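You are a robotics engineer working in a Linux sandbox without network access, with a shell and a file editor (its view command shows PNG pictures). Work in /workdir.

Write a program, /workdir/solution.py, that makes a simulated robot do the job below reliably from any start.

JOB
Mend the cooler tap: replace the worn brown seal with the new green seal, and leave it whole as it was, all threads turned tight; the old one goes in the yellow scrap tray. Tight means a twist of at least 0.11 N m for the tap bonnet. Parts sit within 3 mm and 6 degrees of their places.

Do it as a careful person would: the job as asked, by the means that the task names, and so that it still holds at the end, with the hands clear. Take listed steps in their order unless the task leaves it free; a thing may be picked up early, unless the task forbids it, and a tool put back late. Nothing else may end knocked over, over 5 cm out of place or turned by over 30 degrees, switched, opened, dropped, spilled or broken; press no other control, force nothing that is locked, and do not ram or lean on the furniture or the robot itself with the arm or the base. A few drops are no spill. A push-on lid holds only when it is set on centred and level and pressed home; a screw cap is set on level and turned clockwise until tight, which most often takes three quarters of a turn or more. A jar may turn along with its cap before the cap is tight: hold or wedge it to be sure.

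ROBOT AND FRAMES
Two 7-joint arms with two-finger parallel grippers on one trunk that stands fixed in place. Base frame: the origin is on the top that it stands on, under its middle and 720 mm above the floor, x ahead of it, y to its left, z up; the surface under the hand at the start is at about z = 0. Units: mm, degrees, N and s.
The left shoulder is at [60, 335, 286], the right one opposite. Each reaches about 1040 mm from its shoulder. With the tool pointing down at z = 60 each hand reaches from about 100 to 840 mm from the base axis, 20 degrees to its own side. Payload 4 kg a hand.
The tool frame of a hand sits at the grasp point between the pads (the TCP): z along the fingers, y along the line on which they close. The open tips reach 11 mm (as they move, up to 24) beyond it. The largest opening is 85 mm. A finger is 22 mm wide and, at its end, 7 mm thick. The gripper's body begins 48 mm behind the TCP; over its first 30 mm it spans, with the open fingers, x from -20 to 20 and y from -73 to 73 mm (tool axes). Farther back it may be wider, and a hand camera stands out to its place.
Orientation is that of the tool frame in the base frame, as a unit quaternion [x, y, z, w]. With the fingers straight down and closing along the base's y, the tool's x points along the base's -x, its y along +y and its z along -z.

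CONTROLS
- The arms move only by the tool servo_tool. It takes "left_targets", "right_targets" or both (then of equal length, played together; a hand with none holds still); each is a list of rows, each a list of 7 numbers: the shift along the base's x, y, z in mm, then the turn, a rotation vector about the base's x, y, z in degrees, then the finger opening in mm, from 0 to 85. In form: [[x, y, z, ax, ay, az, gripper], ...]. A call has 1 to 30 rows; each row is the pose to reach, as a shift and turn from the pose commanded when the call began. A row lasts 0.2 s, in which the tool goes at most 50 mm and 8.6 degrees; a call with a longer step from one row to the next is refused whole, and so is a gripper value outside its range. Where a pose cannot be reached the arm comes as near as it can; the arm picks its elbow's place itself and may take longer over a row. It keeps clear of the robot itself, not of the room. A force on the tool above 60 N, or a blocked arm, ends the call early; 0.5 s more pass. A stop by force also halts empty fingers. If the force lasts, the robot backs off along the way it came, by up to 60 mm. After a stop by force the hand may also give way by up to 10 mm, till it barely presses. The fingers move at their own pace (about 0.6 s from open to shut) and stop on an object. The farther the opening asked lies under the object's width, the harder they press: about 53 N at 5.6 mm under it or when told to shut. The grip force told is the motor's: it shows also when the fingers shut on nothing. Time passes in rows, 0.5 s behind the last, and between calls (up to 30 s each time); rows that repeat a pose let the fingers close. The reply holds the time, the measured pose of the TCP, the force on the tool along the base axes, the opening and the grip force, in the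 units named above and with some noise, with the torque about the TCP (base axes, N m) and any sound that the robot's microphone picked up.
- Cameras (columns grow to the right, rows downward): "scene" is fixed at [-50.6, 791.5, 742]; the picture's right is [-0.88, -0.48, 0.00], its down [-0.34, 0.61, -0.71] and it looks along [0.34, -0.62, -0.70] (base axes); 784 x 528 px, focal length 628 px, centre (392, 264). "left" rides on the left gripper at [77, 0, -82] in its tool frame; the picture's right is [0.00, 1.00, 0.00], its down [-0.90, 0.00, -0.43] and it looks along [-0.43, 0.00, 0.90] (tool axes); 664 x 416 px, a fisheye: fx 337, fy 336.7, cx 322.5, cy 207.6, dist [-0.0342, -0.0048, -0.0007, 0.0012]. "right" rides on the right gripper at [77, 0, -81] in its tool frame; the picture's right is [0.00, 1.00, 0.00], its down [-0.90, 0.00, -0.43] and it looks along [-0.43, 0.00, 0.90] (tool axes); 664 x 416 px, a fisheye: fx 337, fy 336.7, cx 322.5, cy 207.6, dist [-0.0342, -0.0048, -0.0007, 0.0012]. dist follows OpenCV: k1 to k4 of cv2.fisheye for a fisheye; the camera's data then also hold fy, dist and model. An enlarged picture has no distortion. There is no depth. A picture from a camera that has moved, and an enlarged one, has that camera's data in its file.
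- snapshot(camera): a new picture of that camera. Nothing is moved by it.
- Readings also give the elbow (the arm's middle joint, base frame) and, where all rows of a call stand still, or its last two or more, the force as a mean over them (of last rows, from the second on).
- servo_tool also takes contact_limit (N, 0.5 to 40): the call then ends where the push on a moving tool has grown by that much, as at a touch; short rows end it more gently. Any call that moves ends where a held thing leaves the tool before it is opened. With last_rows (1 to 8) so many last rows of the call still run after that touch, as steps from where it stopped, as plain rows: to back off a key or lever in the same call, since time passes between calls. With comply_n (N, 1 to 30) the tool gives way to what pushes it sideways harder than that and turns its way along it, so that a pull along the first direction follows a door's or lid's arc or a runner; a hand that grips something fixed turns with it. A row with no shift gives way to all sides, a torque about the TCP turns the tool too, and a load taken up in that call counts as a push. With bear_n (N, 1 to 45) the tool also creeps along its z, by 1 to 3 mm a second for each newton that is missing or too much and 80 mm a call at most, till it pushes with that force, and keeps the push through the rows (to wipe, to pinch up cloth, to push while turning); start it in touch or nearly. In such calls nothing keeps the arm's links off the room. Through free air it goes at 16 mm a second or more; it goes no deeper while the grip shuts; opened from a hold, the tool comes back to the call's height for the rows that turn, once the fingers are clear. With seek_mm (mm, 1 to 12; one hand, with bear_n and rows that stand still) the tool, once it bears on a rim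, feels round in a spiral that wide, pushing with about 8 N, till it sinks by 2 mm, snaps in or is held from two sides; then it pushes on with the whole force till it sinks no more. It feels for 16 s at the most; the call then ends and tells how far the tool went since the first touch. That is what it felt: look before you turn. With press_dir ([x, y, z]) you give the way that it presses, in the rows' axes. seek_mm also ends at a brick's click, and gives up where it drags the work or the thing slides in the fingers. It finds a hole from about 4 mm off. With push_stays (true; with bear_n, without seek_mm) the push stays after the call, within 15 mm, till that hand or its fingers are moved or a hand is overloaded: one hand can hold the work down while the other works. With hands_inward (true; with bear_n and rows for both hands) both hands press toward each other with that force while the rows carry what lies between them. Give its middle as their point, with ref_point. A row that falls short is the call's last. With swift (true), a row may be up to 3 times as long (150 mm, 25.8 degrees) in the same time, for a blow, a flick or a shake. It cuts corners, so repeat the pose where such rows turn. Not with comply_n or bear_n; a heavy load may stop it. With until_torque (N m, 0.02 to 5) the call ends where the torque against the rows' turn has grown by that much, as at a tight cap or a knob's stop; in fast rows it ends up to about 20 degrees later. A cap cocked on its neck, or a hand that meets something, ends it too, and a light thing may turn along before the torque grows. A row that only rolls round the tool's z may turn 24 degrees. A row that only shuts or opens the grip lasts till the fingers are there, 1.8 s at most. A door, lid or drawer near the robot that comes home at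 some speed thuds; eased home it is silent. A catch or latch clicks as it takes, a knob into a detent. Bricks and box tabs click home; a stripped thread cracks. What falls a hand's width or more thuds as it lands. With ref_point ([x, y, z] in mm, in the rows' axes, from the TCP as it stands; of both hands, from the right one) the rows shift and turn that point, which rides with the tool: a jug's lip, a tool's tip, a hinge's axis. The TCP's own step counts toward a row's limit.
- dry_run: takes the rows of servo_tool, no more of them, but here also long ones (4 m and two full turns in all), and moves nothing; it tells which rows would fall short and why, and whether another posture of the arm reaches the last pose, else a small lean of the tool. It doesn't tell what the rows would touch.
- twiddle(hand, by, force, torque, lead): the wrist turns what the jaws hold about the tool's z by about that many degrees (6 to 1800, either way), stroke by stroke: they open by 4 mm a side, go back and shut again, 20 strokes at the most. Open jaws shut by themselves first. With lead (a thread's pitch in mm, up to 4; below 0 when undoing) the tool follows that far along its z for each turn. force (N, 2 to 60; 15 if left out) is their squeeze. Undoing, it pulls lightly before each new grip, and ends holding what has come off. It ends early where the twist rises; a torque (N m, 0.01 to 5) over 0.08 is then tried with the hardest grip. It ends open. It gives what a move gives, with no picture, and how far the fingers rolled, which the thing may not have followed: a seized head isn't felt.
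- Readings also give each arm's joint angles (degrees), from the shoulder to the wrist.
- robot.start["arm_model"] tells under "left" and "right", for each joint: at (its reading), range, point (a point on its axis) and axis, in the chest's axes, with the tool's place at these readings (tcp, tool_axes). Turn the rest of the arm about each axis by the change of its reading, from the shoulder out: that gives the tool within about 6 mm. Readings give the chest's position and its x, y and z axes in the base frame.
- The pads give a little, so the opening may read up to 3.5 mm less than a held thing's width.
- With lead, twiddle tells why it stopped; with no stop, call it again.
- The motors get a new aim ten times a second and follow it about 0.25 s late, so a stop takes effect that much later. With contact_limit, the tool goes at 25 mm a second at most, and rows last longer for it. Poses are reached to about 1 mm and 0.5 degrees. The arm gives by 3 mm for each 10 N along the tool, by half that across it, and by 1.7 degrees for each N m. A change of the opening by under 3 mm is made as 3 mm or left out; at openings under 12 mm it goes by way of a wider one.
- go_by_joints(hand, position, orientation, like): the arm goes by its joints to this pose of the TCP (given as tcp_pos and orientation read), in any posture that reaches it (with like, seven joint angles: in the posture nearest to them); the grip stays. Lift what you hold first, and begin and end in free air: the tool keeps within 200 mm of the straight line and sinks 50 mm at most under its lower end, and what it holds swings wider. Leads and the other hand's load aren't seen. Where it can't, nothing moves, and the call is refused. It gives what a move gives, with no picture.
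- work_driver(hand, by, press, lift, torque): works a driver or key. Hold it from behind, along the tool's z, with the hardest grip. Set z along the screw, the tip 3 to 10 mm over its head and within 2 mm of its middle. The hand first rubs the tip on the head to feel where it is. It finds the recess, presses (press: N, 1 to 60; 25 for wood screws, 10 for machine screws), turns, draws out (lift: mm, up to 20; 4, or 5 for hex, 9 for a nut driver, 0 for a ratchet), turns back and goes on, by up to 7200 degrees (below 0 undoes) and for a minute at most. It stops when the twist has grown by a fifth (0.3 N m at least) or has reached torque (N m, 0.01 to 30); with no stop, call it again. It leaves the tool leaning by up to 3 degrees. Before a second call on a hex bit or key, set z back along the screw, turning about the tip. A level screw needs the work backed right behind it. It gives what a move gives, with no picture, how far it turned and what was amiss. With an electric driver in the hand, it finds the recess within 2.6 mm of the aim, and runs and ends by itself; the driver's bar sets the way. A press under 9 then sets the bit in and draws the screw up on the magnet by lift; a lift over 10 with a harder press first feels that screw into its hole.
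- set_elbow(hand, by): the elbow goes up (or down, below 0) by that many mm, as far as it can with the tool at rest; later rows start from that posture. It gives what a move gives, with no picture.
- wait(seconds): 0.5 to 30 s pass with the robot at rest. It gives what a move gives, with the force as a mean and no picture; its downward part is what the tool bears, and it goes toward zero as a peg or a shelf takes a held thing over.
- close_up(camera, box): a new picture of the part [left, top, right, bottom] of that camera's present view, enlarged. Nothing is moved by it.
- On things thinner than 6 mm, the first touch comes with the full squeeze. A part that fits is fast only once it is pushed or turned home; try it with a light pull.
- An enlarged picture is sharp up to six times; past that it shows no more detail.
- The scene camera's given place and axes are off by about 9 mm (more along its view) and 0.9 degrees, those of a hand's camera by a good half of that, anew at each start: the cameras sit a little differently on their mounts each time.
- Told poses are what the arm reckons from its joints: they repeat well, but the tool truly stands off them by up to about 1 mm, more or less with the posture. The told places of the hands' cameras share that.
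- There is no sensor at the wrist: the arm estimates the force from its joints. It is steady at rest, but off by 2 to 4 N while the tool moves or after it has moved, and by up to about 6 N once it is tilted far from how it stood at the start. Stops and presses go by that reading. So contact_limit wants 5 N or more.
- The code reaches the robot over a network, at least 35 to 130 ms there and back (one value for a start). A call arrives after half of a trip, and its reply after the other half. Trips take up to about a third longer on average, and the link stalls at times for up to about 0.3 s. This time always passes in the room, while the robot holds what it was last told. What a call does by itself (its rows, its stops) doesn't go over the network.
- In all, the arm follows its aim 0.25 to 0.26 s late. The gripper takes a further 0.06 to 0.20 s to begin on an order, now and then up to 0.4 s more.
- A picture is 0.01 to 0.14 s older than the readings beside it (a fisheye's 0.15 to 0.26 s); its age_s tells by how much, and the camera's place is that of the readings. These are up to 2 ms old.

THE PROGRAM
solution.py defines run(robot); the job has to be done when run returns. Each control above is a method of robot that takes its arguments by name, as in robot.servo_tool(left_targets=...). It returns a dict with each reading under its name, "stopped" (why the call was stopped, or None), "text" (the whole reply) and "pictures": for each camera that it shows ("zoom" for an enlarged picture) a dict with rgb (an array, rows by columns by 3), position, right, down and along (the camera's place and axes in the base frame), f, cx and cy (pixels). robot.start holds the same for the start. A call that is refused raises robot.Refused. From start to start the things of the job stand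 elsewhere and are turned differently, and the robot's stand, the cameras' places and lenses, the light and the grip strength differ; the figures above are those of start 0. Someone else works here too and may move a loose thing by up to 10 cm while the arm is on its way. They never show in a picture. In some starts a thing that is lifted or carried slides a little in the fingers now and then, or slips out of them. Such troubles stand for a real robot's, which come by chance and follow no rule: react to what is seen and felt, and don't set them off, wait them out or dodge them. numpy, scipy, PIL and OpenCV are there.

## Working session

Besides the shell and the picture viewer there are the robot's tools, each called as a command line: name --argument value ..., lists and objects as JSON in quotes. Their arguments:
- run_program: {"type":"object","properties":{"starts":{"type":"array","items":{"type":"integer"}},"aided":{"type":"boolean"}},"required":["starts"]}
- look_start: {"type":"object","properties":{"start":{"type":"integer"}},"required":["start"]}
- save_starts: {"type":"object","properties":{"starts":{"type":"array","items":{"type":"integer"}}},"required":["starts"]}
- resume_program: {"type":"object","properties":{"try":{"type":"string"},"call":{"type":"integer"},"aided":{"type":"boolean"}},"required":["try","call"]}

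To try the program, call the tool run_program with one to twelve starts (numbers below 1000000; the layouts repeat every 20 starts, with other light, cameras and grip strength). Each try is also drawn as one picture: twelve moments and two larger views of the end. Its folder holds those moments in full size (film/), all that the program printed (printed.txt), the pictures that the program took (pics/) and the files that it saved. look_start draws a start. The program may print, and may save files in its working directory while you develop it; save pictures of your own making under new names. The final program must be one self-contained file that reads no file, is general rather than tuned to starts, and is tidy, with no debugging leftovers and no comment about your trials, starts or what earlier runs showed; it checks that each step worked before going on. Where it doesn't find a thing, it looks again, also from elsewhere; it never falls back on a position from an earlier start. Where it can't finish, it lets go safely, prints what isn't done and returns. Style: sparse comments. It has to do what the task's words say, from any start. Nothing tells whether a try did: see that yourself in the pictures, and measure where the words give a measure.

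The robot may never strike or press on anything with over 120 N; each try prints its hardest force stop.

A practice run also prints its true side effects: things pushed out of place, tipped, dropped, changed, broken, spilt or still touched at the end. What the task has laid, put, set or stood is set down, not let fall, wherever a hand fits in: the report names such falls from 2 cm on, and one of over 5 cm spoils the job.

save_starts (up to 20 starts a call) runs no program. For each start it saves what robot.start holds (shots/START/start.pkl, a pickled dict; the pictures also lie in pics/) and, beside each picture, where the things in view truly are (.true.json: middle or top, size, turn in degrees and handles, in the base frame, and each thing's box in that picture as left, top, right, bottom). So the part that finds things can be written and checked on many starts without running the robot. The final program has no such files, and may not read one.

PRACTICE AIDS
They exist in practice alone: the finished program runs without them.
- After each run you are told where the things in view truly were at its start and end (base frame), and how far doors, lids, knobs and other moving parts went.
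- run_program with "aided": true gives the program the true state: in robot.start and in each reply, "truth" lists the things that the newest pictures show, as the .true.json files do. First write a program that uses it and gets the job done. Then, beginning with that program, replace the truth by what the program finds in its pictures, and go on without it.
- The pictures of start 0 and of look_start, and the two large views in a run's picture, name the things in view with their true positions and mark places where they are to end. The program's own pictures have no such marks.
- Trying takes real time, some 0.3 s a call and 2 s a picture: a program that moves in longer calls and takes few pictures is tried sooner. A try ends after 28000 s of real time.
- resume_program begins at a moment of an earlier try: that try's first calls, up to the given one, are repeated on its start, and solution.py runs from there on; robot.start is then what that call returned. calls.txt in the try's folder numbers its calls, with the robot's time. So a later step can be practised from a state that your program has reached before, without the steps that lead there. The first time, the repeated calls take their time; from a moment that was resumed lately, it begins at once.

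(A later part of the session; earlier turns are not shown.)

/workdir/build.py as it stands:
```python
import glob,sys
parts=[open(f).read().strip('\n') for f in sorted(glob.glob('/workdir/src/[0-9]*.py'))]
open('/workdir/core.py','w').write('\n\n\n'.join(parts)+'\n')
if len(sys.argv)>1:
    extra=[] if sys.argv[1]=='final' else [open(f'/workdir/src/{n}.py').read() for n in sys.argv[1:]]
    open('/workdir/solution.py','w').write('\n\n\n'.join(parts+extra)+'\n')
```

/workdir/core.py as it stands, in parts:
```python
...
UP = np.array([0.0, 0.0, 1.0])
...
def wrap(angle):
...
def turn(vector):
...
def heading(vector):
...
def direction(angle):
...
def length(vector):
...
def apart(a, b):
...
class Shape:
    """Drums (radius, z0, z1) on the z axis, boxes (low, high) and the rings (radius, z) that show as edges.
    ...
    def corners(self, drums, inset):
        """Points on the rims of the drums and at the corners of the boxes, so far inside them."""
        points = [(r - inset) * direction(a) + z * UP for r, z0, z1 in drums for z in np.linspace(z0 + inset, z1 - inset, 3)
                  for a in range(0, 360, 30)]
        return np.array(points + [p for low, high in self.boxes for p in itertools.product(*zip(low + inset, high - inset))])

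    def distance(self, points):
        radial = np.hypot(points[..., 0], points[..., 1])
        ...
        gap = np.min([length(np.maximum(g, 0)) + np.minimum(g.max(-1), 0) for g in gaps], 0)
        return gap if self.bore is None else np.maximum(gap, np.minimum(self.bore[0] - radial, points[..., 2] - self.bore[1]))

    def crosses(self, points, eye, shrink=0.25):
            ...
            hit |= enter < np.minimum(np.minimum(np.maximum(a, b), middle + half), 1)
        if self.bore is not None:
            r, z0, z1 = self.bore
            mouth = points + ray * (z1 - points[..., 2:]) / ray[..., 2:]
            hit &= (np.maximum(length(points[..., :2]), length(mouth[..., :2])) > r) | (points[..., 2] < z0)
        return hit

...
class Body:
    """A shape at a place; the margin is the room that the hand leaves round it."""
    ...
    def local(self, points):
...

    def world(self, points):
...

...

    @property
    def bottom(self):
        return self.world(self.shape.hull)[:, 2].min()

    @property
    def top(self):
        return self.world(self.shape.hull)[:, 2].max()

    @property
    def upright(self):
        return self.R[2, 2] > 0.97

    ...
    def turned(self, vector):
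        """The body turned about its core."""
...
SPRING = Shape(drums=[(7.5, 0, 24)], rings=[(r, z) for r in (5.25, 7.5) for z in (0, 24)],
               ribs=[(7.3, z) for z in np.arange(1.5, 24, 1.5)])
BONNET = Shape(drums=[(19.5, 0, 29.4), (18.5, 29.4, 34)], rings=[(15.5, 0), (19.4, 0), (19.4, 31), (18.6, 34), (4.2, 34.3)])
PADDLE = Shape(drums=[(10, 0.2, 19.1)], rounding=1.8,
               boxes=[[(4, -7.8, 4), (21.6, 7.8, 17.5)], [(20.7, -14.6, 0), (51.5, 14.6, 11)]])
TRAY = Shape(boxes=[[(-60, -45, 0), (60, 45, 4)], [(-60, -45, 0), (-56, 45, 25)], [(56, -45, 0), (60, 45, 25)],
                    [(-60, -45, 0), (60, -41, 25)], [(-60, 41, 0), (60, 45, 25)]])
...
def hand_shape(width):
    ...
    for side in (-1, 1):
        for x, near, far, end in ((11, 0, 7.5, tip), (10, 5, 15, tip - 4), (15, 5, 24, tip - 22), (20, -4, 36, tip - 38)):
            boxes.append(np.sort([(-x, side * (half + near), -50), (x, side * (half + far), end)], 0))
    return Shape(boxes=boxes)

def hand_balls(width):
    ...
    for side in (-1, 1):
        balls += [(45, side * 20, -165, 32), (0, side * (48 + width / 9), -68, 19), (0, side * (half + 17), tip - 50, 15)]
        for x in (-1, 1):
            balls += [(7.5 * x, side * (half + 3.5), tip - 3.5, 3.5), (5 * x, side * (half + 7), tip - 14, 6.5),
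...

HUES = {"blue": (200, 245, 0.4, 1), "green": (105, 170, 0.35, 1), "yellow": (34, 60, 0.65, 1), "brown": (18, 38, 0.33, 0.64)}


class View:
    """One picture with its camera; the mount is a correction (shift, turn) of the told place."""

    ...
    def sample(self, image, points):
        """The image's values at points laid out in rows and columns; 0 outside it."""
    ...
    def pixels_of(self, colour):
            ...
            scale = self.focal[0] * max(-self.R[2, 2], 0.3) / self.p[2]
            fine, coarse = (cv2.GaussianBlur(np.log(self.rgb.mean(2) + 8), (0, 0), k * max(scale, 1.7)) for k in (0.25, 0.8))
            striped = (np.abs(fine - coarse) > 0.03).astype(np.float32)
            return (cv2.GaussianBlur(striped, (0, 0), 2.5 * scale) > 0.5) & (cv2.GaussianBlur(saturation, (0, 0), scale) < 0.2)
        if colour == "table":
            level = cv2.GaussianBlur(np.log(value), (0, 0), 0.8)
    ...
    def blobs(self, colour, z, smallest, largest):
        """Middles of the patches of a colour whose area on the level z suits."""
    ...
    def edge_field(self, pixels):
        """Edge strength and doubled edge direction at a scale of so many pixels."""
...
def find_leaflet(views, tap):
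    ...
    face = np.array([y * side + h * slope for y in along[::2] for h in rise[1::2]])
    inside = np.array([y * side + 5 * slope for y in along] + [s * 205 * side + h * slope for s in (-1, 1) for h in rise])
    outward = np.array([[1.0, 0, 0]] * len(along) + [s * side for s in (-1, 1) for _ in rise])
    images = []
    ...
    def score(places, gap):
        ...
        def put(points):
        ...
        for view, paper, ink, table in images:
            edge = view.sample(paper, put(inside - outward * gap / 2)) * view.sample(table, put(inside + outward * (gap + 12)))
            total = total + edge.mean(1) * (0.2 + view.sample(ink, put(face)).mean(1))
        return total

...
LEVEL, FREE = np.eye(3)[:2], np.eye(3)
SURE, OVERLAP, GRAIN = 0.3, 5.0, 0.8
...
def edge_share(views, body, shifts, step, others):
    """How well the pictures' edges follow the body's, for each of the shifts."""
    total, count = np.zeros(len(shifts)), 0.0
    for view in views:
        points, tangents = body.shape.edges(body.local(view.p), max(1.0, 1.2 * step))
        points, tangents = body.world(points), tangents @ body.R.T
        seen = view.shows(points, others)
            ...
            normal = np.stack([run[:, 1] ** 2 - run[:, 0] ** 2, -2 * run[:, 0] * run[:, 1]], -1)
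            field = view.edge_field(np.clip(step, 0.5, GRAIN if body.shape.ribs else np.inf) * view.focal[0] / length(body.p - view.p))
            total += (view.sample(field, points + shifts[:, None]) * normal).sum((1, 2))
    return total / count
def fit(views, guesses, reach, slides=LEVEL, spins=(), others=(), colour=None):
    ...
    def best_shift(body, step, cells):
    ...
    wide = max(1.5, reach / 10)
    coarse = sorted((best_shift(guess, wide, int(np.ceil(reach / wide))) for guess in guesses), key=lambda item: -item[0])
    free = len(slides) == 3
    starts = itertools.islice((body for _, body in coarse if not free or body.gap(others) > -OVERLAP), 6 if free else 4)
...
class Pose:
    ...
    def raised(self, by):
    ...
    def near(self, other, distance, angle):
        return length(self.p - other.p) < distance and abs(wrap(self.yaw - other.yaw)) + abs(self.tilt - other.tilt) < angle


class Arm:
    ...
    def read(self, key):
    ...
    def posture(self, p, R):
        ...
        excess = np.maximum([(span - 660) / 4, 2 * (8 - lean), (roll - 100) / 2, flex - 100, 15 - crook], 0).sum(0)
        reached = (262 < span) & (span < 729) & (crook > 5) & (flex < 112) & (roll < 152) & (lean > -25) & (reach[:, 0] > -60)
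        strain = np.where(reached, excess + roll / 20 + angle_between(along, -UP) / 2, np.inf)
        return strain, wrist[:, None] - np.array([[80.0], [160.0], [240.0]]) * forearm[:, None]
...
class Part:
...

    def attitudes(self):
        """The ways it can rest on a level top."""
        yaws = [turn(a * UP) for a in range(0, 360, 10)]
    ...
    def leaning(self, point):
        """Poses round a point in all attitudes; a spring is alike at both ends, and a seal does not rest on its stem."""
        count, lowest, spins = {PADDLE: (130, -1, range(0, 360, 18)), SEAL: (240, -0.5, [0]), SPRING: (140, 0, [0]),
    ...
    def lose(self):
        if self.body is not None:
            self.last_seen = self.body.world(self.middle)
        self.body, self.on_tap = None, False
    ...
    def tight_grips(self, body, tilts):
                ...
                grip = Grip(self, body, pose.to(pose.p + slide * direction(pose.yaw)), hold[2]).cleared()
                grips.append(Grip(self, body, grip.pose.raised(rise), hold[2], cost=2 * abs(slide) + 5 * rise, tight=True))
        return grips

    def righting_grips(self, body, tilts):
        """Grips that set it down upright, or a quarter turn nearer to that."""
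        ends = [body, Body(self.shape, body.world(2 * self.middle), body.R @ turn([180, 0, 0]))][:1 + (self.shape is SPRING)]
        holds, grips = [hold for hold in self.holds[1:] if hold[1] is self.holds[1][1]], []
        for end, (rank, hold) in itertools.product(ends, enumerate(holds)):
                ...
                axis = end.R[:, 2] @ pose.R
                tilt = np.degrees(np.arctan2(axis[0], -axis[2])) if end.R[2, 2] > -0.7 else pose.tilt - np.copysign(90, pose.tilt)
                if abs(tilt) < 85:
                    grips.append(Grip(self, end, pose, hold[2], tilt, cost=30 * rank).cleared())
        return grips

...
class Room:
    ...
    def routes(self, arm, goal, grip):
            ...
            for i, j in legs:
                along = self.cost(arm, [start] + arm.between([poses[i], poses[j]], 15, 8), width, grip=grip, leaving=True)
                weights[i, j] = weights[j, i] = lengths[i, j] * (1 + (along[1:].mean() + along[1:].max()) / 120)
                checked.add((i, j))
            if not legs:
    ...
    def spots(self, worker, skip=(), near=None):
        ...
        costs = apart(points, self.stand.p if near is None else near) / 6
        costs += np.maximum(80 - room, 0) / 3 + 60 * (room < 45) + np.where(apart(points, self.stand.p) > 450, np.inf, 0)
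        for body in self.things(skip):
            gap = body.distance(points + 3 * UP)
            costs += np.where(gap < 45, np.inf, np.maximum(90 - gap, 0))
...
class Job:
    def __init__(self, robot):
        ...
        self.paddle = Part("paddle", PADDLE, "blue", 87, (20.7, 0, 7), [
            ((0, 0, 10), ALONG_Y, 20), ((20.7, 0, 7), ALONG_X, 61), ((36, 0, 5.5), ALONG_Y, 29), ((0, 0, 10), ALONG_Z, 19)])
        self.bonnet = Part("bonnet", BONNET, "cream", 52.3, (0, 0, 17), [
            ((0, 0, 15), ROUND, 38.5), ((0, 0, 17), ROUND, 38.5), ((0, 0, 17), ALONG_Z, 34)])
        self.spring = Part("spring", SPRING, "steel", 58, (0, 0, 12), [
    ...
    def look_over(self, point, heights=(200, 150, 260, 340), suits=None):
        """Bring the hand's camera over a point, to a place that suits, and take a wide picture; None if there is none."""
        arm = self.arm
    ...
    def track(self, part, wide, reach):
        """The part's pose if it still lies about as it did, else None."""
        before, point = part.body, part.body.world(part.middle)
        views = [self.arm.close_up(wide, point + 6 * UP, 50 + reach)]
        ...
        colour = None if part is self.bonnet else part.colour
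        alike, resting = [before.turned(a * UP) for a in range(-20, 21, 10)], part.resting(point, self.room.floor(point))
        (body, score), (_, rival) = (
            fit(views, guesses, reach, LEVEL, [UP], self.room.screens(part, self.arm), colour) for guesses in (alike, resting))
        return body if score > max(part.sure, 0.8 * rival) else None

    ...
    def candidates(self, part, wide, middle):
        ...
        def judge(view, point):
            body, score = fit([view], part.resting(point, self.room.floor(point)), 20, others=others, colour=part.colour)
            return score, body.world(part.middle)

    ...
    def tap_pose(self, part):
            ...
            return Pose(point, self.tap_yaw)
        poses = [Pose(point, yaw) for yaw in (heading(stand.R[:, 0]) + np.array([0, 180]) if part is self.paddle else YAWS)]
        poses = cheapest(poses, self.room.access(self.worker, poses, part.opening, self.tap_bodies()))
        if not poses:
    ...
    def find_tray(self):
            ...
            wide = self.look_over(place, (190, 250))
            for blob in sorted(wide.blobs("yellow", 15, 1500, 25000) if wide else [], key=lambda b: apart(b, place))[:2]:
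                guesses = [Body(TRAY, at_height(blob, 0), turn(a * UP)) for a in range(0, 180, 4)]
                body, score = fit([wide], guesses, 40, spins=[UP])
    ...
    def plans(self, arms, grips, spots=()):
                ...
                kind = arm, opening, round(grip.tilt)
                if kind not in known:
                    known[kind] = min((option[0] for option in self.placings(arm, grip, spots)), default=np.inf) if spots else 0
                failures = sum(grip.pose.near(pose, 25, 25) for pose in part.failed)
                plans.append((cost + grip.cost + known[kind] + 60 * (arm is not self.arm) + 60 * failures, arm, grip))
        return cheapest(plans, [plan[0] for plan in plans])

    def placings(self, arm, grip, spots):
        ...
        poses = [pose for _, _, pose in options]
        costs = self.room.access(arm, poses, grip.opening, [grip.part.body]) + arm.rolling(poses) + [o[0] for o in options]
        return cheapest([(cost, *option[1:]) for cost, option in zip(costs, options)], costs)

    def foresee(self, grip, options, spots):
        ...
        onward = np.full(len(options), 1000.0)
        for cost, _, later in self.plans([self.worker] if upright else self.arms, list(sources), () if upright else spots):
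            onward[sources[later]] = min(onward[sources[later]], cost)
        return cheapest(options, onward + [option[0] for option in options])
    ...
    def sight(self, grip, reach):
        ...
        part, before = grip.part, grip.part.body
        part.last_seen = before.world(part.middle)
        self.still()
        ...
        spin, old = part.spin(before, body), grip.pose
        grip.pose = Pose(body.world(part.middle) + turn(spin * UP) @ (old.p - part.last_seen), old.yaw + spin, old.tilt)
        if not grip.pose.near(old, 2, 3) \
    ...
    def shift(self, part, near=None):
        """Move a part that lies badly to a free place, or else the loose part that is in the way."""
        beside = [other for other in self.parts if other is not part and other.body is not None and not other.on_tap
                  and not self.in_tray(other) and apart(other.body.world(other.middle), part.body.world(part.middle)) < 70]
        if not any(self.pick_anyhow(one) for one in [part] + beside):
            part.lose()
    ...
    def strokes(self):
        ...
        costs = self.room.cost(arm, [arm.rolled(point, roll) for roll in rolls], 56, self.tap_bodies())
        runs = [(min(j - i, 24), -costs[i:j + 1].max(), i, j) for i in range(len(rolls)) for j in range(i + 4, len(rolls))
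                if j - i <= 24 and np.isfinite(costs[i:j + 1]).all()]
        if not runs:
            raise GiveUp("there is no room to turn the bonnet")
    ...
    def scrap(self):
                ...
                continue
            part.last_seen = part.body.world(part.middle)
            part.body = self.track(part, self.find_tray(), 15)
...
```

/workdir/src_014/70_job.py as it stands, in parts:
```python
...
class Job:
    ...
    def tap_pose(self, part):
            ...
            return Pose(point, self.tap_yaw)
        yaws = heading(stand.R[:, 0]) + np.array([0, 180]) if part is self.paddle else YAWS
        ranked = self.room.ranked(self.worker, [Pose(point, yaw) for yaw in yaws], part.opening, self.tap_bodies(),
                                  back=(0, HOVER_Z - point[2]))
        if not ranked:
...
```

```bash
cd /workdir && cat > /tmp/e1.py <<'E'
from ed import *
sub('20_shapes.py',
"""        points = [(r - inset) * direction(a) + z * UP for r, z0, z1 in drums for z in np.linspace(z0 + inset, z1 - inset, 3)
                  for a in range(0, 360, 30)]
        return np.array(points + [p for low, high in self.boxes for p in itertools.product(*zip(low + inset, high - inset))])
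""","""        points = [(r - inset) * direction(a) + z * UP for r, z0, z1 in drums
                  for z in np.linspace(z0 + inset, z1 - inset, 3) for a in range(0, 360, 30)]
        points += [p for low, high in self.boxes for p in itertools.product(*zip(low + inset, high - inset))]
        return np.array(points)
""",
"""        return gap if self.bore is None else np.maximum(gap, np.minimum(self.bore[0] - radial, points[..., 2] - self.bore[1]))
""","""        if self.bore is not None:
            gap = np.maximum(gap, np.minimum(self.bore[0] - radial, points[..., 2] - self.bore[1]))
        return gap
""",
"""BONNET = Shape(drums=[(19.5, 0, 29.4), (18.5, 29.4, 34)], rings=""","""BONNET = Shape(drums=[(19.5, 0, 29.4), (18.5, 29.4, 34)],
               rings=""",
"""        for x, near, far, end in ((11, 0, 7.5, tip), (10, 5, 15, tip - 4), (15, 5, 24, tip - 22), (20, -4, 36, tip - 38)):
            boxes.append(np.sort([(-x, side * (half + near), -50), (x, side * (half + far), end)], 0))
""","""        for x, near, far, back in ((11, 0, 7.5, 0), (10, 5, 15, 4), (15, 5, 24, 22), (20, -4, 36, 38)):
            boxes.append(np.sort([(-x, side * (half + near), -50), (x, side * (half + far), tip - back)], 0))
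""",
"""(0, side * (48 + width / 9), -68, 19), (0, side * (half + 17), tip - 50, 15)]""","""(0, side * (48 + width / 9), -68, 19),
                  (0, side * (half + 17), tip - 50, 15)]""")
sub('30_view.py',
"""HUES = {"blue": (200, 245, 0.4, 1), "green": (105, 170, 0.35, 1), "yellow": (34, 60, 0.65, 1), "brown": (18, 38, 0.33, 0.64)}
""","""HUES = {"blue": (200, 245, 0.4, 1), "green": (105, 170, 0.35, 1), "yellow": (34, 60, 0.65, 1),
        "brown": (18, 38, 0.33, 0.64)}
""",
"""            fine, coarse = (cv2.GaussianBlur(np.log(self.rgb.mean(2) + 8), (0, 0), k * max(scale, 1.7)) for k in (0.25, 0.8))
            striped = (np.abs(fine - coarse) > 0.03).astype(np.float32)
            return (cv2.GaussianBlur(striped, (0, 0), 2.5 * scale) > 0.5) & (cv2.GaussianBlur(saturation, (0, 0), scale) < 0.2)
""","""            fine, coarse = (blur(np.log(self.rgb.mean(2) + 8), k * max(scale, 1.7)) for k in (0.25, 0.8))
            striped = (np.abs(fine - coarse) > 0.03).astype(np.float32)
            return (blur(striped, 2.5 * scale) > 0.5) & (blur(saturation, scale) < 0.2)
""",
"""class View:
""","""def blur(image, sigma):
    return cv2.GaussianBlur(image, (0, 0), sigma)


class View:
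""",
"""    inside = np.array([y * side + 5 * slope for y in along] + [s * 205 * side + h * slope for s in (-1, 1) for h in rise])
""","""    inside = np.array([y * side + 5 * slope for y in along] + [y * side + h * slope for y in (-205, 205) for h in rise])
""",
"""            edge = view.sample(paper, put(inside - outward * gap / 2)) * view.sample(table, put(inside + outward * (gap + 12)))
""","""            edge = view.sample(paper, put(inside - outward * gap / 2))
            edge *= view.sample(table, put(inside + outward * (gap + 12)))
""")
sub('40_fit.py',
"""            field = view.edge_field(np.clip(step, 0.5, GRAIN if body.shape.ribs else np.inf) * view.focal[0] / length(body.p - view.p))
""","""            field = view.edge_field(scale * view.focal[0] / length(body.p - view.p))
""",
"""    total, count = np.zeros(len(shifts)), 0.0
    for view in views:
        points, tangents""","""    total, count = np.zeros(len(shifts)), 0.0
    scale = np.clip(step, 0.5, GRAIN if body.shape.ribs else np.inf)
    for view in views:
        points, tangents""",
"""    coarse = sorted((best_shift(guess, wide, int(np.ceil(reach / wide))) for guess in guesses), key=lambda item: -item[0])
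""","""    coarse = [best_shift(guess, wide, int(np.ceil(reach / wide))) for guess in guesses]
    coarse.sort(key=lambda item: -item[0])
""")
sub('50_arm.py',
"""        return length(self.p - other.p) < distance and abs(wrap(self.yaw - other.yaw)) + abs(self.tilt - other.tilt) < angle
""","""        turned = abs(wrap(self.yaw - other.yaw)) + abs(self.tilt - other.tilt)
        return length(self.p - other.p) < distance and turned < angle
""",
"""        reached = (262 < span) & (span < 729) & (crook > 5) & (flex < 112) & (roll < 152) & (lean > -25) & (reach[:, 0] > -60)
""","""        reached = (262 < span) & (span < 729) & (lean > -25) & (reach[:, 0] > -60)
        reached &= (crook > 5) & (flex < 112) & (roll < 152)
""")
sub('60_room.py',
"""Poses round a point in all attitudes; a spring is alike at both ends, and a seal does not rest on its stem.""",
"""Poses round a point in all attitudes; a spring is alike at both ends, and a seal cannot stand on its stem.""",
"""                grips.append(Grip(self, body, grip.pose.raised(rise), hold[2], cost=2 * abs(slide) + 5 * rise, tight=True))
""","""                cost = 2 * abs(slide) + 5 * rise
                grips.append(Grip(self, body, grip.pose.raised(rise), hold[2], cost=cost, tight=True))
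""",
"""        ends = [body, Body(self.shape, body.world(2 * self.middle), body.R @ turn([180, 0, 0]))][:1 + (self.shape is SPRING)]
""","""        ends = [body]
        if self.shape is SPRING:
            ends.append(Body(SPRING, body.world(2 * self.middle), body.R @ turn([180, 0, 0])))
""",
"""                tilt = np.degrees(np.arctan2(axis[0], -axis[2])) if end.R[2, 2] > -0.7 else pose.tilt - np.copysign(90, pose.tilt)
""","""                tilt = np.degrees(np.arctan2(axis[0], -axis[2]))
                if end.R[2, 2] < -0.7:
                    tilt = pose.tilt - np.copysign(90, pose.tilt)
""",
"""                along = self.cost(arm, [start] + arm.between([poses[i], poses[j]], 15, 8), width, grip=grip, leaving=True)
                weights[i, j] = weights[j, i] = lengths[i, j] * (1 + (along[1:].mean() + along[1:].max()) / 120)
""","""                steps = arm.between([poses[i], poses[j]], 15, 8)
                along = self.cost(arm, [start] + steps, width, grip=grip, leaving=True)[1:]
                weights[i, j] = weights[j, i] = lengths[i, j] * (1 + (along.mean() + along.max()) / 120)
""",
"""        costs += np.maximum(80 - room, 0) / 3 + 60 * (room < 45) + np.where(apart(points, self.stand.p) > 450, np.inf, 0)
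""","""        costs += np.maximum(80 - room, 0) / 3 + 60 * (room < 45)
        costs[apart(points, self.stand.p) > 450] = np.inf
""")
sub('70_job.py',
"""            ((0, 0, 10), ALONG_Y, 20), ((20.7, 0, 7), ALONG_X, 61), ((36, 0, 5.5), ALONG_Y, 29), ((0, 0, 10), ALONG_Z, 19)])
""","""            ((0, 0, 10), ALONG_Y, 20), ((20.7, 0, 7), ALONG_X, 61), ((36, 0, 5.5), ALONG_Y, 29),
            ((0, 0, 10), ALONG_Z, 19)])
""",
"""Bring the hand's camera over a point, to a place that suits, and take a wide picture; None if there is none.""",
"""A wide picture of the point from a place over it that suits; None if the hand can get to none.""",
"""        alike, resting = [before.turned(a * UP) for a in range(-20, 21, 10)], part.resting(point, self.room.floor(point))
        (body, score), (_, rival) = (
            fit(views, guesses, reach, LEVEL, [UP], self.room.screens(part, self.arm), colour) for guesses in (alike, resting))
""","""        others = self.room.screens(part, self.arm)
        alike = [before.turned(a * UP) for a in range(-20, 21, 10)]
        body, score = fit(views, alike, reach, LEVEL, [UP], others, colour)
        _, rival = fit(views, part.resting(point, self.room.floor(point)), reach, LEVEL, [UP], others, colour)
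""",
"""            body, score = fit([view], part.resting(point, self.room.floor(point)), 20, others=others, colour=part.colour)
""","""            body, score = fit([view], part.resting(point, self.room.floor(point)), 20, LEVEL, [], others, part.colour)
""",
"""        poses = [Pose(point, yaw) for yaw in (heading(stand.R[:, 0]) + np.array([0, 180]) if part is self.paddle else YAWS)]
""","""        yaws = heading(stand.R[:, 0]) + np.array([0, 180]) if part is self.paddle else YAWS
        poses = [Pose(point, yaw) for yaw in yaws]
""",
"""            for blob in sorted(wide.blobs("yellow", 15, 1500, 25000) if wide else [], key=lambda b: apart(b, place))[:2]:
""","""            blobs = wide.blobs("yellow", 15, 1500, 25000) if wide else []
            for blob in sorted(blobs, key=lambda blob: apart(blob, place))[:2]:
""",
"""                if kind not in known:
                    known[kind] = min((option[0] for option in self.placings(arm, grip, spots)), default=np.inf) if spots else 0
                failures = sum(grip.pose.near(pose, 25, 25) for pose in part.failed)
                plans.append((cost + grip.cost + known[kind] + 60 * (arm is not self.arm) + 60 * failures, arm, grip))
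""","""                if spots and kind not in known:
                    known[kind] = min((option[0] for option in self.placings(arm, grip, spots)), default=np.inf)
                failures = sum(grip.pose.near(pose, 25, 25) for pose in part.failed)
                cost += grip.cost + known.get(kind, 0) + 60 * (arm is not self.arm) + 60 * failures
                plans.append((cost, arm, grip))
""",
"""        costs = self.room.access(arm, poses, grip.opening, [grip.part.body]) + arm.rolling(poses) + [o[0] for o in options]
""","""        costs = self.room.access(arm, poses, grip.opening, [grip.part.body]) + arm.rolling(poses)
        costs += [cost for cost, _, _ in options]
""",
"""        for cost, _, later in self.plans([self.worker] if upright else self.arms, list(sources), () if upright else spots):
""","""        plans = self.plans([self.worker], list(sources)) if upright else self.plans(self.arms, list(sources), spots)
        for cost, _, later in plans:
""",
"""        beside = [other for other in self.parts if other is not part and other.body is not None and not other.on_tap
                  and not self.in_tray(other) and apart(other.body.world(other.middle), part.body.world(part.middle)) < 70]
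""","""        beside = [other for other in self.parts if other is not part and other.loose and not self.in_tray(other)
                  and apart(other.centre, part.centre) < 70]
""",
"""        runs = [(min(j - i, 24), -costs[i:j + 1].max(), i, j) for i in range(len(rolls)) for j in range(i + 4, len(rolls))
                if j - i <= 24 and np.isfinite(costs[i:j + 1]).all()]
""","""        runs = [(j - i, -costs[i:j + 1].max(), i, j) for i, j in itertools.combinations(range(len(rolls)), 2)
                if 4 <= j - i <= 24 and np.isfinite(costs[i:j + 1]).all()]
""",
"""        return self.room.tray is not None and self.room.tray.shape is TRAY and part.body is not None and not part.on_tap \\
            and (np.abs(self.room.tray.local(part.body.world(part.middle))[:2]) < [52, 37]).all()
""","""        tray = self.room.tray
        return tray is not None and tray.shape is TRAY and part.loose \\
            and (np.abs(tray.local(part.centre)[:2]) < [52, 37]).all()
""",
"before, point = part.body, part.body.world(part.middle)","before, point = part.body, part.centre",
"part.last_seen = before.world(part.middle)","part.last_seen = part.centre",
"grip.pose = Pose(body.world(part.middle) + turn","grip.pose = Pose(part.centre + turn",
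"part.last_seen = part.body.world(part.middle)","part.last_seen = part.centre")
sub('60_room.py',
"""    def attitudes(self):
""","""    @property
    def centre(self):
        return self.body.world(self.middle)

    @property
    def loose(self):
        return self.body is not None and not self.on_tap

    def attitudes(self):
""",
"self.last_seen = self.body.world(self.middle)","self.last_seen = self.centre")
import re
for f in ('30_view.py','40_fit.py','70_job.py'):
    p='/workdir/src/'+f; s=open(p).read()
    s=re.sub(r'cv2\.GaussianBlur\(((?:[^()]|\([^()]*\))+?), \(0, 0\), ',lambda m:m[0] if m[1]=='image' and 'sigma)' == s[m.end():m.end()+6] else 'blur('+m[1]+', ',s)
    open(p,'w').write(s)
E
PYTHONPATH=. python3 /tmp/e1.py && python3 build.py && awk 'length>120{print FILENAME": "FNR": "length": "$0}' src/[0-9]*.py; grep -n "blur(\|Blur(" core.py
```

```text
272:def blur(image, sigma):
273:    return cv2.GaussianBlur(image, (0, 0), sigma)
335:        colours = self.sample(cv2.blur(self.rgb, (3, 3)), points)[self.shows(points)]
346:        return cv2.split(cv2.cvtColor(blur(self.rgb, 0.8) / self.grey, cv2.COLOR_RGB2HSV))
361:            fine, coarse = (blur(np.log(self.rgb.mean(2) + 8), k * max(scale, 1.7)) for k in (0.25, 0.8))
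363:            return (blur(striped, 2.5 * scale) > 0.5) & (blur(saturation, scale) < 0.2)
365:            level = blur(np.log(value), 0.8)
392:            image = blur(np.log(self.rgb + 8), sigma) * (2.5 * sigma)
398:            self.fields[sigma] = blur(field, 0.8 * sigma)
424:        ink = np.minimum(cv2.blur((paper - white).astype(np.float32), (41, 41)) * 15, 1)
545:    smooth = blur(level, 1.2)
546:    grain = smooth - blur(level, 4)
548:    tint = blur(image - level[..., None], 2) - (usual - usual.mean())
1347:        heat = blur(coloured, 2) - blur(coloured, 7)
```

```bash
cd /workdir/ex && time python3 sim.py | cut -c1-90; cd .. && python3 build.py final && rm -rf src_033 && cp -r src src_033 && cp solution.py final_033.py; wc solution.py
```

```text
0 right ok 14s 18 [([140, 158], 0), ([420, 20], 0), ([380, -40], 0), ([258, 80], 0), ([380
1 right ok 16s 18 [([300, 140], 0), ([280, 260], 0), ([340, -100], 0), ([340, -200], 0), (
2 right ok 15s 16 [([360, -200], 0), ([480, -180], 0), ([200, -80], 0), ([570, -42], 0)] [
3 right ok 15s 16 [([360, -200], 0), ([480, -180], 0), ([200, -80], 0), ([570, -42], 0)] [
4 right ok 15s 18 [([140, 158], 0), ([420, 20], 0), ([380, -40], 0), ([258, 80], 0), ([140
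5 right ok 17s 18 [([160, 158], 0), ([460, 40], 0), ([160, 20], 0), ([308, 80], 0), ([420,
6 right ok 18s 18 [([160, 158], 0), ([160, 20], 0), ([420, -20], 0), ([308, 80], 0), ([200
7 left ok 16s 18 [([240, -200], 0), ([260, -140], 0), ([140, -160], 0), ([340, -240], 0), 
8 right ok 16s 18 [([160, 138], 0), ([460, 0], 0), ([160, 20], 0), ([308, 80], 0), ([180, 
9 left ok 18s 18 [([300, 140], 0), ([340, 240], 0), ([340, -100], 0), ([208, -220], 0), ([
10 left ok 13s 16 [([240, -338], 0), ([260, 100], 0), ([300, -40], 0), ([183, -132], 0)] [
11 right ok 16s 16 [([360, -200], 0), ([480, -180], 0), ([600, -200], 0), ([570, -42], 0)]
12 right ok 16s 16 [([480, -180], 0), ([360, -280], 0), ([200, -60], 0), ([570, -42], 0)] 
13 right ok 16s 16 [([360, -200], 0), ([480, -180], 0), ([200, 60], 0), ([570, -42], 0)] [
14 right ok 15s 18 [([140, 158], 0), ([140, -20], 0), ([360, -20], 0), ([258, 80], 0), ([1
15 right ok 14s 16 [([140, 98], 0), ([180, 0], 0), ([280, -40], 0), ([308, 80], 0)] []
16 right ok 16s 16 [([480, -180], 0), ([200, -60], 0), ([220, 80], 0), ([570, -42], 0)] []
17 left ok 18s 18 [([300, 140], 0), ([360, 240], 0), ([480, 280], 0), ([208, -220], 0), ([
18 right ok 15s 16 [([360, -200], 0), ([480, -180], 0), ([600, -200], 0), ([570, -42], 0)]
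19 right ok 16s 18 [([160, 158], 0), ([180, 20], 0), ([420, 200], 0), ([308, 80], 0), ([20
 1928 10840 92554 solution.py
real	2m43.655s
user	5m4.671s
sys	0m6.622s
```

run_program --starts '[212,213,214,215,216,217,218,219,220,221,222,223]' --aided false

```text
start 212: the program ran to its end; ended at 544 s after 326 calls; force stops 0; side effects: none; picture: runs/033_start212/film.png
truly, at the start (base frame, mm): new green seal middle [358.0, -167.0, 31.0], turned -79.0 degrees; tap bonnet middle [350.0, -62.0, 69.0], turned 0.0 degrees; blue tap paddle middle [350.0, -83.0, 97.0], turned 0.0 degrees; yellow scrap tray inside top [570.0, -42.0, 4.0], turned 0.0 degrees; cooler tap leaflet middle [450.0, 174.0, 133.0], turned 11.0 degrees; yellow scrap tray middle [570.0, -42.0, 13.0], turned 0.0 degrees
truly, at the end (base frame, mm): new green seal middle [350.0, -62.0, 71.0], turned -63.0 degrees; tap bonnet middle [350.0, -62.0, 69.0], turned 89.0 degrees; blue tap paddle middle [350.0, -83.0, 97.0], turned 1.0 degrees; worn brown seal middle [570.0, -41.0, 35.0], turned -15.0 degrees; yellow scrap tray inside top [570.0, -42.0, 4.0], turned 0.0 degrees
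done: find the tap
done: pull the paddle
done: unscrew the bonnet
done: take the spring out
done: scrap the worn seal
done: put the new seal in
done: put the spring in
the bonnet withstands 0.79 N m
done: screw the bonnet tight
done: press the paddle on

start 213: the program ran to its end; ended at 541 s after 333 calls; force stops 0; side effects: none; picture: runs/033_start213/film.png
truly, at the start (base frame, mm): new green seal middle [234.0, -54.0, 31.0], turned 153.0 degrees; tap bonnet middle [350.0, -62.0, 69.0], turned 0.0 degrees; blue tap paddle middle [350.0, -83.0, 97.0], turned 0.0 degrees; yellow scrap tray inside top [570.0, -42.0, 4.0], turned 0.0 degrees; cooler tap leaflet middle [467.0, 236.0, 133.0], turned -18.0 degrees; yellow scrap tray middle [570.0, -42.0, 13.0], turned 0.0 degrees
truly, at the end (base frame, mm): new green seal middle [350.0, -62.0, 71.0], turned 138.0 degrees; tap bonnet middle [350.0, -62.0, 69.0], turned 75.0 degrees; blue tap paddle middle [349.0, -83.0, 97.0], turned -2.0 degrees; worn brown seal middle [570.0, -43.0, 35.0], turned -15.0 degrees; yellow scrap tray inside top [570.0, -42.0, 4.0], turned 0.0 degrees
done: find the tap
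done: pull the paddle
done: unscrew the bonnet
done: take the spring out
done: scrap the worn seal
done: put the new seal in
done: put the spring in
the bonnet withstands 0.49 N m
done: screw the bonnet tight
done: press the paddle on

start 214: the program ran to its end; ended at 788 s after 517 calls; force stops 0; side effects: none; picture: runs/033_start214/film.png
truly, at the start (base frame, mm): new green seal middle [119.0, 276.0, 31.0], turned -124.0 degrees; tap bonnet middle [238.0, 300.0, 69.0], turned -90.0 degrees; blue tap paddle middle [217.0, 300.0, 97.0], turned -90.0 degrees; yellow scrap tray inside top [258.0, 80.0, 4.0], turned -90.0 degrees; thing middle [428.0, 821.0, 42.0], turned 180.0 degrees; cooler tap leaflet middle [498.0, 284.0, 133.0], turned -108.0 degrees; yellow scrap tray middle [258.0, 80.0, 13.0], turned -90.0 degrees; thing middle [606.0, 822.0, 43.0], turned 180.0 degrees; thing middle [429.0, -221.0, 43.0], turned 180.0 degrees
truly, at the end (base frame, mm): new green seal middle [238.0, 300.0, 71.0], turned -156.0 degrees; tap bonnet middle [238.0, 300.0, 69.0], turned -19.0 degrees; blue tap paddle middle [217.0, 300.0, 97.0], turned -91.0 degrees; worn brown seal middle [258.0, 81.0, 35.0], turned -107.0 degrees; yellow scrap tray inside top [258.0, 80.0, 4.0], turned -90.0 degrees; yellow scrap tray middle [258.0, 80.0, 13.0], turned -90.0 degrees
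done: find the tap
done: pull the paddle
done: unscrew the bonnet
a part slipped out of the fingers; trying again
done: take the spring out
done: scrap the worn seal
done: put the new seal in
done: put the spring in
the bonnet withstands 0.82 N m
done: screw the bonnet tight
done: press the paddle on

start 215: the program ran to its end; ended at 718 s after 424 calls; force stops 0; side effects: none; picture: runs/033_start215/film.png
truly, at the start (base frame, mm): new green seal middle [172.0, 206.0, 31.0], turned 148.0 degrees; tap bonnet middle [288.0, 300.0, 69.0], turned -90.0 degrees; blue tap paddle middle [267.0, 300.0, 97.0], turned -90.0 degrees; yellow scrap tray inside top [308.0, 80.0, 4.0], turned -90.0 degrees; yellow scrap tray middle [308.0, 80.0, 13.0], turned -90.0 degrees; cooler tap leaflet middle [534.0, 385.0, 133.0], turned -77.0 degrees; thing middle [479.0, -221.0, 43.0], turned 180.0 degrees; thing middle [655.0, -219.0, 44.0], turned 180.0 degrees
truly, at the end (base frame, mm): new green seal middle [288.0, 300.0, 71.0], turned -151.0 degrees; tap bonnet middle [288.0, 300.0, 69.0], turned 1.0 degrees; blue tap paddle middle [267.0, 300.0, 97.0], turned -89.0 degrees; worn brown seal middle [309.0, 81.0, 35.0], turned -105.0 degrees; yellow scrap tray inside top [308.0, 80.0, 4.0], turned -90.0 degrees; yellow scrap tray middle [308.0, 80.0, 13.0], turned -90.0 degrees
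done: find the tap
done: pull the paddle
done: unscrew the bonnet
done: take the spring out
done: scrap the worn seal
done: put the new seal in
done: put the spring in
the bonnet withstands 0.47 N m
done: screw the bonnet tight
the paddle points the wrong way; trying again
the paddle is not in its seat; trying again
done: press the paddle on

start 216: the program ran to its end; ended at 544 s after 332 calls; force stops 0; side effects: none; picture: runs/033_start216/film.png
truly, at the start (base frame, mm): new green seal middle [360.0, -188.0, 31.0], turned -52.0 degrees; tap bonnet middle [350.0, -62.0, 69.0], turned 0.0 degrees; blue tap paddle middle [350.0, -83.0, 97.0], turned 0.0 degrees; yellow scrap tray inside top [570.0, -42.0, 4.0], turned 0.0 degrees; cooler tap leaflet middle [473.0, 248.0, 133.0], turned -21.0 degrees; yellow scrap tray middle [570.0, -42.0, 13.0], turned 0.0 degrees
truly, at the end (base frame, mm): new green seal middle [350.0, -63.0, 71.0], turned -38.0 degrees; tap bonnet middle [350.0, -62.0, 69.0], turned 90.0 degrees; blue tap paddle middle [350.0, -83.0, 97.0], turned -1.0 degrees; worn brown seal middle [570.0, -43.0, 35.0], turned -16.0 degrees; yellow scrap tray inside top [570.0, -42.0, 4.0], turned 0.0 degrees
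done: find the tap
done: pull the paddle
done: unscrew the bonnet
done: take the spring out
done: scrap the worn seal
done: put the new seal in
done: put the spring in
the bonnet withstands 0.43 N m
done: screw the bonnet tight
done: press the paddle on

start 217: the program ran to its end; ended at 632 s after 414 calls; force stops 0; side effects: none; picture: runs/033_start217/film.png
truly, at the start (base frame, mm): new green seal middle [203.0, 181.0, 31.0], turned 121.0 degrees; tap bonnet middle [188.0, 0.0, 69.0], turned -90.0 degrees; blue tap paddle middle [167.0, 0.0, 97.0], turned -90.0 degrees; yellow scrap tray inside top [208.0, -220.0, 4.0], turned -90.0 degrees; cooler tap leaflet middle [470.0, -119.0, 133.0], turned -110.0 degrees; thing middle [379.0, -521.0, 43.0], turned 180.0 degrees; thing middle [555.0, -519.0, 44.0], turned 180.0 degrees; yellow scrap tray middle [208.0, -220.0, 13.0], turned -90.0 degrees
truly, at the end (base frame, mm): tap bonnet middle [188.0, 0.0, 69.0], turned -92.0 degrees; blue tap paddle middle [167.0, 0.0, 97.0], turned -90.0 degrees; worn brown seal middle [209.0, -221.0, 35.0], turned -91.0 degrees; yellow scrap tray inside top [208.0, -220.0, 4.0], turned -90.0 degrees; cooler tap leaflet middle [470.0, -119.0, 133.0], turned -110.0 degrees
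done: find the tap
done: pull the paddle
done: unscrew the bonnet
done: take the spring out
done: scrap the worn seal
done: put the new seal in
done: put the spring in
the bonnet is not as it was; trying again
the bonnet withstands 0.87 N m
done: screw the bonnet tight
done: press the paddle on

start 218: the program ran to its end; ended at 595 s after 363 calls; force stops 0; side effects: none; picture: runs/033_start218/film.png
truly, at the start (base frame, mm): new green seal middle [223.0, -22.0, 31.0], turned -98.0 degrees; tap bonnet middle [350.0, -62.0, 69.0], turned 0.0 degrees; blue tap paddle middle [350.0, -83.0, 97.0], turned 0.0 degrees; yellow scrap tray inside top [570.0, -42.0, 4.0], turned 0.0 degrees; cooler tap leaflet middle [415.0, 197.0, 133.0], turned 15.0 degrees; yellow scrap tray middle [570.0, -42.0, 13.0], turned 0.0 degrees
truly, at the end (base frame, mm): new green seal middle [350.0, -62.0, 71.0], turned -113.0 degrees; tap bonnet middle [350.0, -62.0, 69.0], turned -161.0 degrees; blue tap paddle middle [350.0, -83.0, 97.0], turned 1.0 degrees; worn brown seal middle [571.0, -40.0, 35.0], turned -15.0 degrees; yellow scrap tray inside top [570.0, -42.0, 4.0], turned 0.0 degrees
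done: find the tap
done: pull the paddle
done: unscrew the bonnet
done: take the spring out
done: scrap the worn seal
done: put the new seal in
done: put the spring in
the bonnet is not as it was; trying again
the bonnet withstands 0.52 N m
done: screw the bonnet tight
done: press the paddle on

start 219: the program ran to its end; ended at 730 s after 452 calls; force stops 0; side effects: none; picture: runs/033_start219/film.png
truly, at the start (base frame, mm): new green seal middle [343.0, 461.0, 31.0], turned -41.0 degrees; tap bonnet middle [288.0, 300.0, 69.0], turned -90.0 degrees; blue tap paddle middle [267.0, 300.0, 97.0], turned -90.0 degrees; yellow scrap tray inside top [308.0, 80.0, 4.0], turned -90.0 degrees; yellow scrap tray middle [308.0, 80.0, 13.0], turned -90.0 degrees; thing middle [478.0, 821.0, 42.0], turned 180.0 degrees; cooler tap leaflet middle [596.0, 259.0, 133.0], turned -92.0 degrees; thing middle [479.0, -221.0, 43.0], turned 180.0 degrees; thing middle [656.0, 822.0, 43.0], turned 180.0 degrees
truly, at the end (base frame, mm): new green seal middle [288.0, 300.0, 71.0], turned -86.0 degrees; tap spring middle [289.0, 300.0, 70.0], turned -95.0 degrees; tap bonnet middle [288.0, 300.0, 69.0], turned -30.0 degrees; blue tap paddle middle [267.0, 300.0, 97.0], turned -90.0 degrees; worn brown seal middle [309.0, 80.0, 35.0], turned -104.0 degrees; yellow scrap tray inside top [308.0, 80.0, 4.0], turned -90.0 degrees; yellow scrap tray middle [308.0, 80.0, 13.0], turned -90.0 degrees
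done: find the tap
done: pull the paddle
done: unscrew the bonnet
done: take the spring out
done: scrap the worn seal
done: put the new seal in
the spring is not as it was; trying again
done: put the spring in
the bonnet withstands 0.70 N m
done: screw the bonnet tight
done: press the paddle on

start 220: the program ran to its end; ended at 710 s after 422 calls; force stops 0; side effects: none; picture: runs/033_start220/film.png
truly, at the start (base frame, mm): new green seal middle [195.0, 512.0, 31.0], turned -97.0 degrees; tap bonnet middle [238.0, 300.0, 69.0], turned -90.0 degrees; blue tap paddle middle [217.0, 300.0, 97.0], turned -90.0 degrees; yellow scrap tray inside top [258.0, 80.0, 4.0], turned -90.0 degrees; cooler tap leaflet middle [434.0, 402.0, 133.0], turned -84.0 degrees; yellow scrap tray middle [258.0, 80.0, 13.0], turned -90.0 degrees; thing middle [429.0, -221.0, 43.0], turned 180.0 degrees; thing middle [428.0, 821.0, 42.0], turned 180.0 degrees
truly, at the end (base frame, mm): new green seal middle [238.0, 299.0, 71.0], turned 159.0 degrees; tap spring middle [239.0, 300.0, 70.0], turned -84.0 degrees; tap bonnet middle [238.0, 300.0, 69.0], turned 10.0 degrees; blue tap paddle middle [217.0, 299.0, 97.0], turned -89.0 degrees; worn brown seal middle [260.0, 80.0, 35.0], turned -103.0 degrees; yellow scrap tray inside top [258.0, 80.0, 4.0], turned -90.0 degrees; yellow scrap tray middle [258.0, 80.0, 13.0], turned -90.0 degrees
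done: find the tap
done: pull the paddle
done: unscrew the bonnet
done: take the spring out
done: scrap the worn seal
done: put the new seal in
done: put the spring in
the bonnet withstands 0.58 N m
done: screw the bonnet tight
done: press the paddle on

start 221: the program ran to its end; ended at 597 s after 373 calls; force stops 0; side effects: none; picture: runs/033_start221/film.png
truly, at the start (base frame, mm): new green seal middle [199.0, 184.0, 31.0], turned 133.0 degrees; tap bonnet middle [188.0, 0.0, 69.0], turned -90.0 degrees; blue tap paddle middle [167.0, 0.0, 97.0], turned -90.0 degrees; yellow scrap tray inside top [208.0, -220.0, 4.0], turned -90.0 degrees; cooler tap leaflet middle [532.0, -87.0, 133.0], turned -89.0 degrees; yellow scrap tray middle [208.0, -220.0, 13.0], turned -90.0 degrees
truly, at the end (base frame, mm): tap bonnet middle [188.0, 0.0, 69.0], turned -3.0 degrees; blue tap paddle middle [167.0, 0.0, 97.0], turned -90.0 degrees; worn brown seal middle [208.0, -221.0, 35.0], turned -91.0 degrees; yellow scrap tray inside top [208.0, -220.0, 4.0], turned -90.0 degrees; cooler tap leaflet middle [532.0, -87.0, 133.0], turned -89.0 degrees
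done: find the tap
done: pull the paddle
done: unscrew the bonnet
done: take the spring out
done: scrap the worn seal
done: put the new seal in
done: put the spring in
the bonnet withstands 0.70 N m
done: screw the bonnet tight
done: press the paddle on

start 222: the program ran to its end; ended at 555 s after 362 calls; force stops 0; side effects: none; picture: runs/033_start222/film.png
truly, at the start (base frame, mm): new green seal middle [444.0, -33.0, 31.0], turned -104.0 degrees; tap bonnet middle [350.0, -62.0, 69.0], turned 0.0 degrees; blue tap paddle middle [350.0, -83.0, 97.0], turned 0.0 degrees; yellow scrap tray inside top [570.0, -42.0, 4.0], turned 0.0 degrees; cooler tap leaflet middle [401.0, 229.0, 133.0], turned 16.0 degrees; yellow scrap tray middle [570.0, -42.0, 13.0], turned 0.0 degrees
truly, at the end (base frame, mm): new green seal middle [350.0, -63.0, 71.0], turned -104.0 degrees; tap bonnet middle [350.0, -62.0, 69.0], turned 104.0 degrees; blue tap paddle middle [349.0, -83.0, 97.0], turned -2.0 degrees; worn brown seal middle [570.0, -42.0, 35.0], turned -15.0 degrees; yellow scrap tray inside top [570.0, -42.0, 4.0], turned 0.0 degrees
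done: find the tap
done: pull the paddle
done: unscrew the bonnet
done: take the spring out
done: scrap the worn seal
done: put the new seal in
the spring is not as it was; trying again
done: put the spring in
the bonnet withstands 0.38 N m
done: screw the bonnet tight
done: press the paddle on

start 223: the program ran to its end; ended at 514 s after 327 calls; force stops 0; side effects: none; picture: runs/033_start223/film.png
truly, at the start (base frame, mm): new green seal middle [175.0, 22.0, 31.0], turned 116.0 degrees; tap bonnet middle [350.0, -62.0, 69.0], turned 0.0 degrees; blue tap paddle middle [350.0, -83.0, 97.0], turned 0.0 degrees; yellow scrap tray inside top [570.0, -42.0, 4.0], turned 0.0 degrees; cooler tap leaflet middle [433.0, 213.0, 133.0], turned -15.0 degrees; yellow scrap tray middle [570.0, -42.0, 13.0], turned 0.0 degrees
truly, at the end (base frame, mm): new green seal middle [350.0, -62.0, 71.0], turned 85.0 degrees; tap bonnet middle [350.0, -62.0, 69.0], turned 106.0 degrees; blue tap paddle middle [349.0, -83.0, 97.0], turned -2.0 degrees; worn brown seal middle [571.0, -42.0, 35.0], turned -17.0 degrees; yellow scrap tray inside top [570.0, -42.0, 4.0], turned 0.0 degrees
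done: find the tap
done: pull the paddle
done: unscrew the bonnet
done: take the spring out
done: scrap the worn seal
done: put the new seal in
done: put the spring in
the bonnet withstands 0.53 N m
done: screw the bonnet tight
done: press the paddle on
```

```bash
cd /workdir; ls runs/033_start215 runs/033_start215/pics | head -20; tail -105 runs/033_start215/calls.txt | cut -c1-220 | head -90
```

```text
runs/033_start215:
calls.txt
film
film.png
pics
printed.txt
solution.py

runs/033_start215/pics:
000_left.json
000_left.png
000_right.json
000_right.png
000_scene.json
000_scene.png
003_scene.json
003_scene.png
012_right.json
012_right.png
017_right.json
320 561.3 s servo_tool
321 562.5 s servo_tool
322 563.7 s servo_tool
323 564.5 s servo_tool
324 564.7 s snapshot
325 564.8 s close_up
326 566.8 s servo_tool
327 568.0 s servo_tool
328 569.2 s servo_tool
329 570.5 s servo_tool
330 571.7 s servo_tool
331 574.3 s servo_tool
332 576.0 s servo_tool
333 577.5 s servo_tool
334 579.1 s servo_tool
335 580.1 s dry_run
336 582.3 s servo_tool
337 583.1 s servo_tool
338 583.3 s snapshot
339 584.9 s servo_tool
340 588.3 s servo_tool
341 589.3 s servo_tool
342 591.7 s servo_tool
343 592.5 s servo_tool
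344 592.7 s snapshot
345 592.8 s close_up
346 599.8 s servo_tool
347 600.6 s servo_tool
348 600.7 s snapshot
349 600.9 s close_up
350 605.8 s servo_tool
351 606.8 s servo_tool
352 609.4 s servo_tool
353 609.6 s dry_run
354 611.8 s servo_tool
355 613.0 s servo_tool
356 614.3 s servo_tool
357 615.5 s servo_tool
358 616.7 s servo_tool
359 618.4 s servo_tool
360 619.6 s servo_tool
361 620.8 s servo_tool
362 622.0 s servo_tool
363 625.0 s servo_tool
364 628.0 s servo_tool
365 631.0 s servo_tool
366 633.1 s servo_tool
367 634.5 s servo_tool
368 634.7 s dry_run
369 635.9 s servo_tool
370 637.1 s servo_tool
371 638.4 s servo_tool
372 639.6 s servo_tool
373 640.4 s servo_tool
374 640.5 s snapshot
375 640.7 s close_up
376 642.9 s servo_tool
377 644.2 s servo_tool
378 645.4 s servo_tool
379 646.6 s servo_tool
380 647.8 s servo_tool
381 650.3 s servo_tool
382 651.5 s servo_tool
383 652.9 s servo_tool
384 654.3 s servo_tool
385 655.5 s dry_run
386 657.7 s servo_tool
387 658.5 s servo_tool
388 658.6 s snapshot
389 660.3 s servo_tool
390 663.5 s servo_tool
391 664.5 s servo_tool
392 666.9 s servo_tool
393 667.7 s servo_tool
394 667.9 s snapshot
395 668.0 s close_up
396 675.2 s servo_tool
397 676.0 s servo_tool
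398 676.1 s snapshot
399 676.3 s close_up
400 679.5 s servo_tool
401 680.7 s servo_tool
402 681.9 s servo_tool
403 684.8 s servo_tool
404 686.5 s servo_tool
405 689.1 s servo_tool
406 689.3 s dry_run
407 691.5 s servo_tool
408 692.7 s servo_tool
409 694.0 s servo_tool
```

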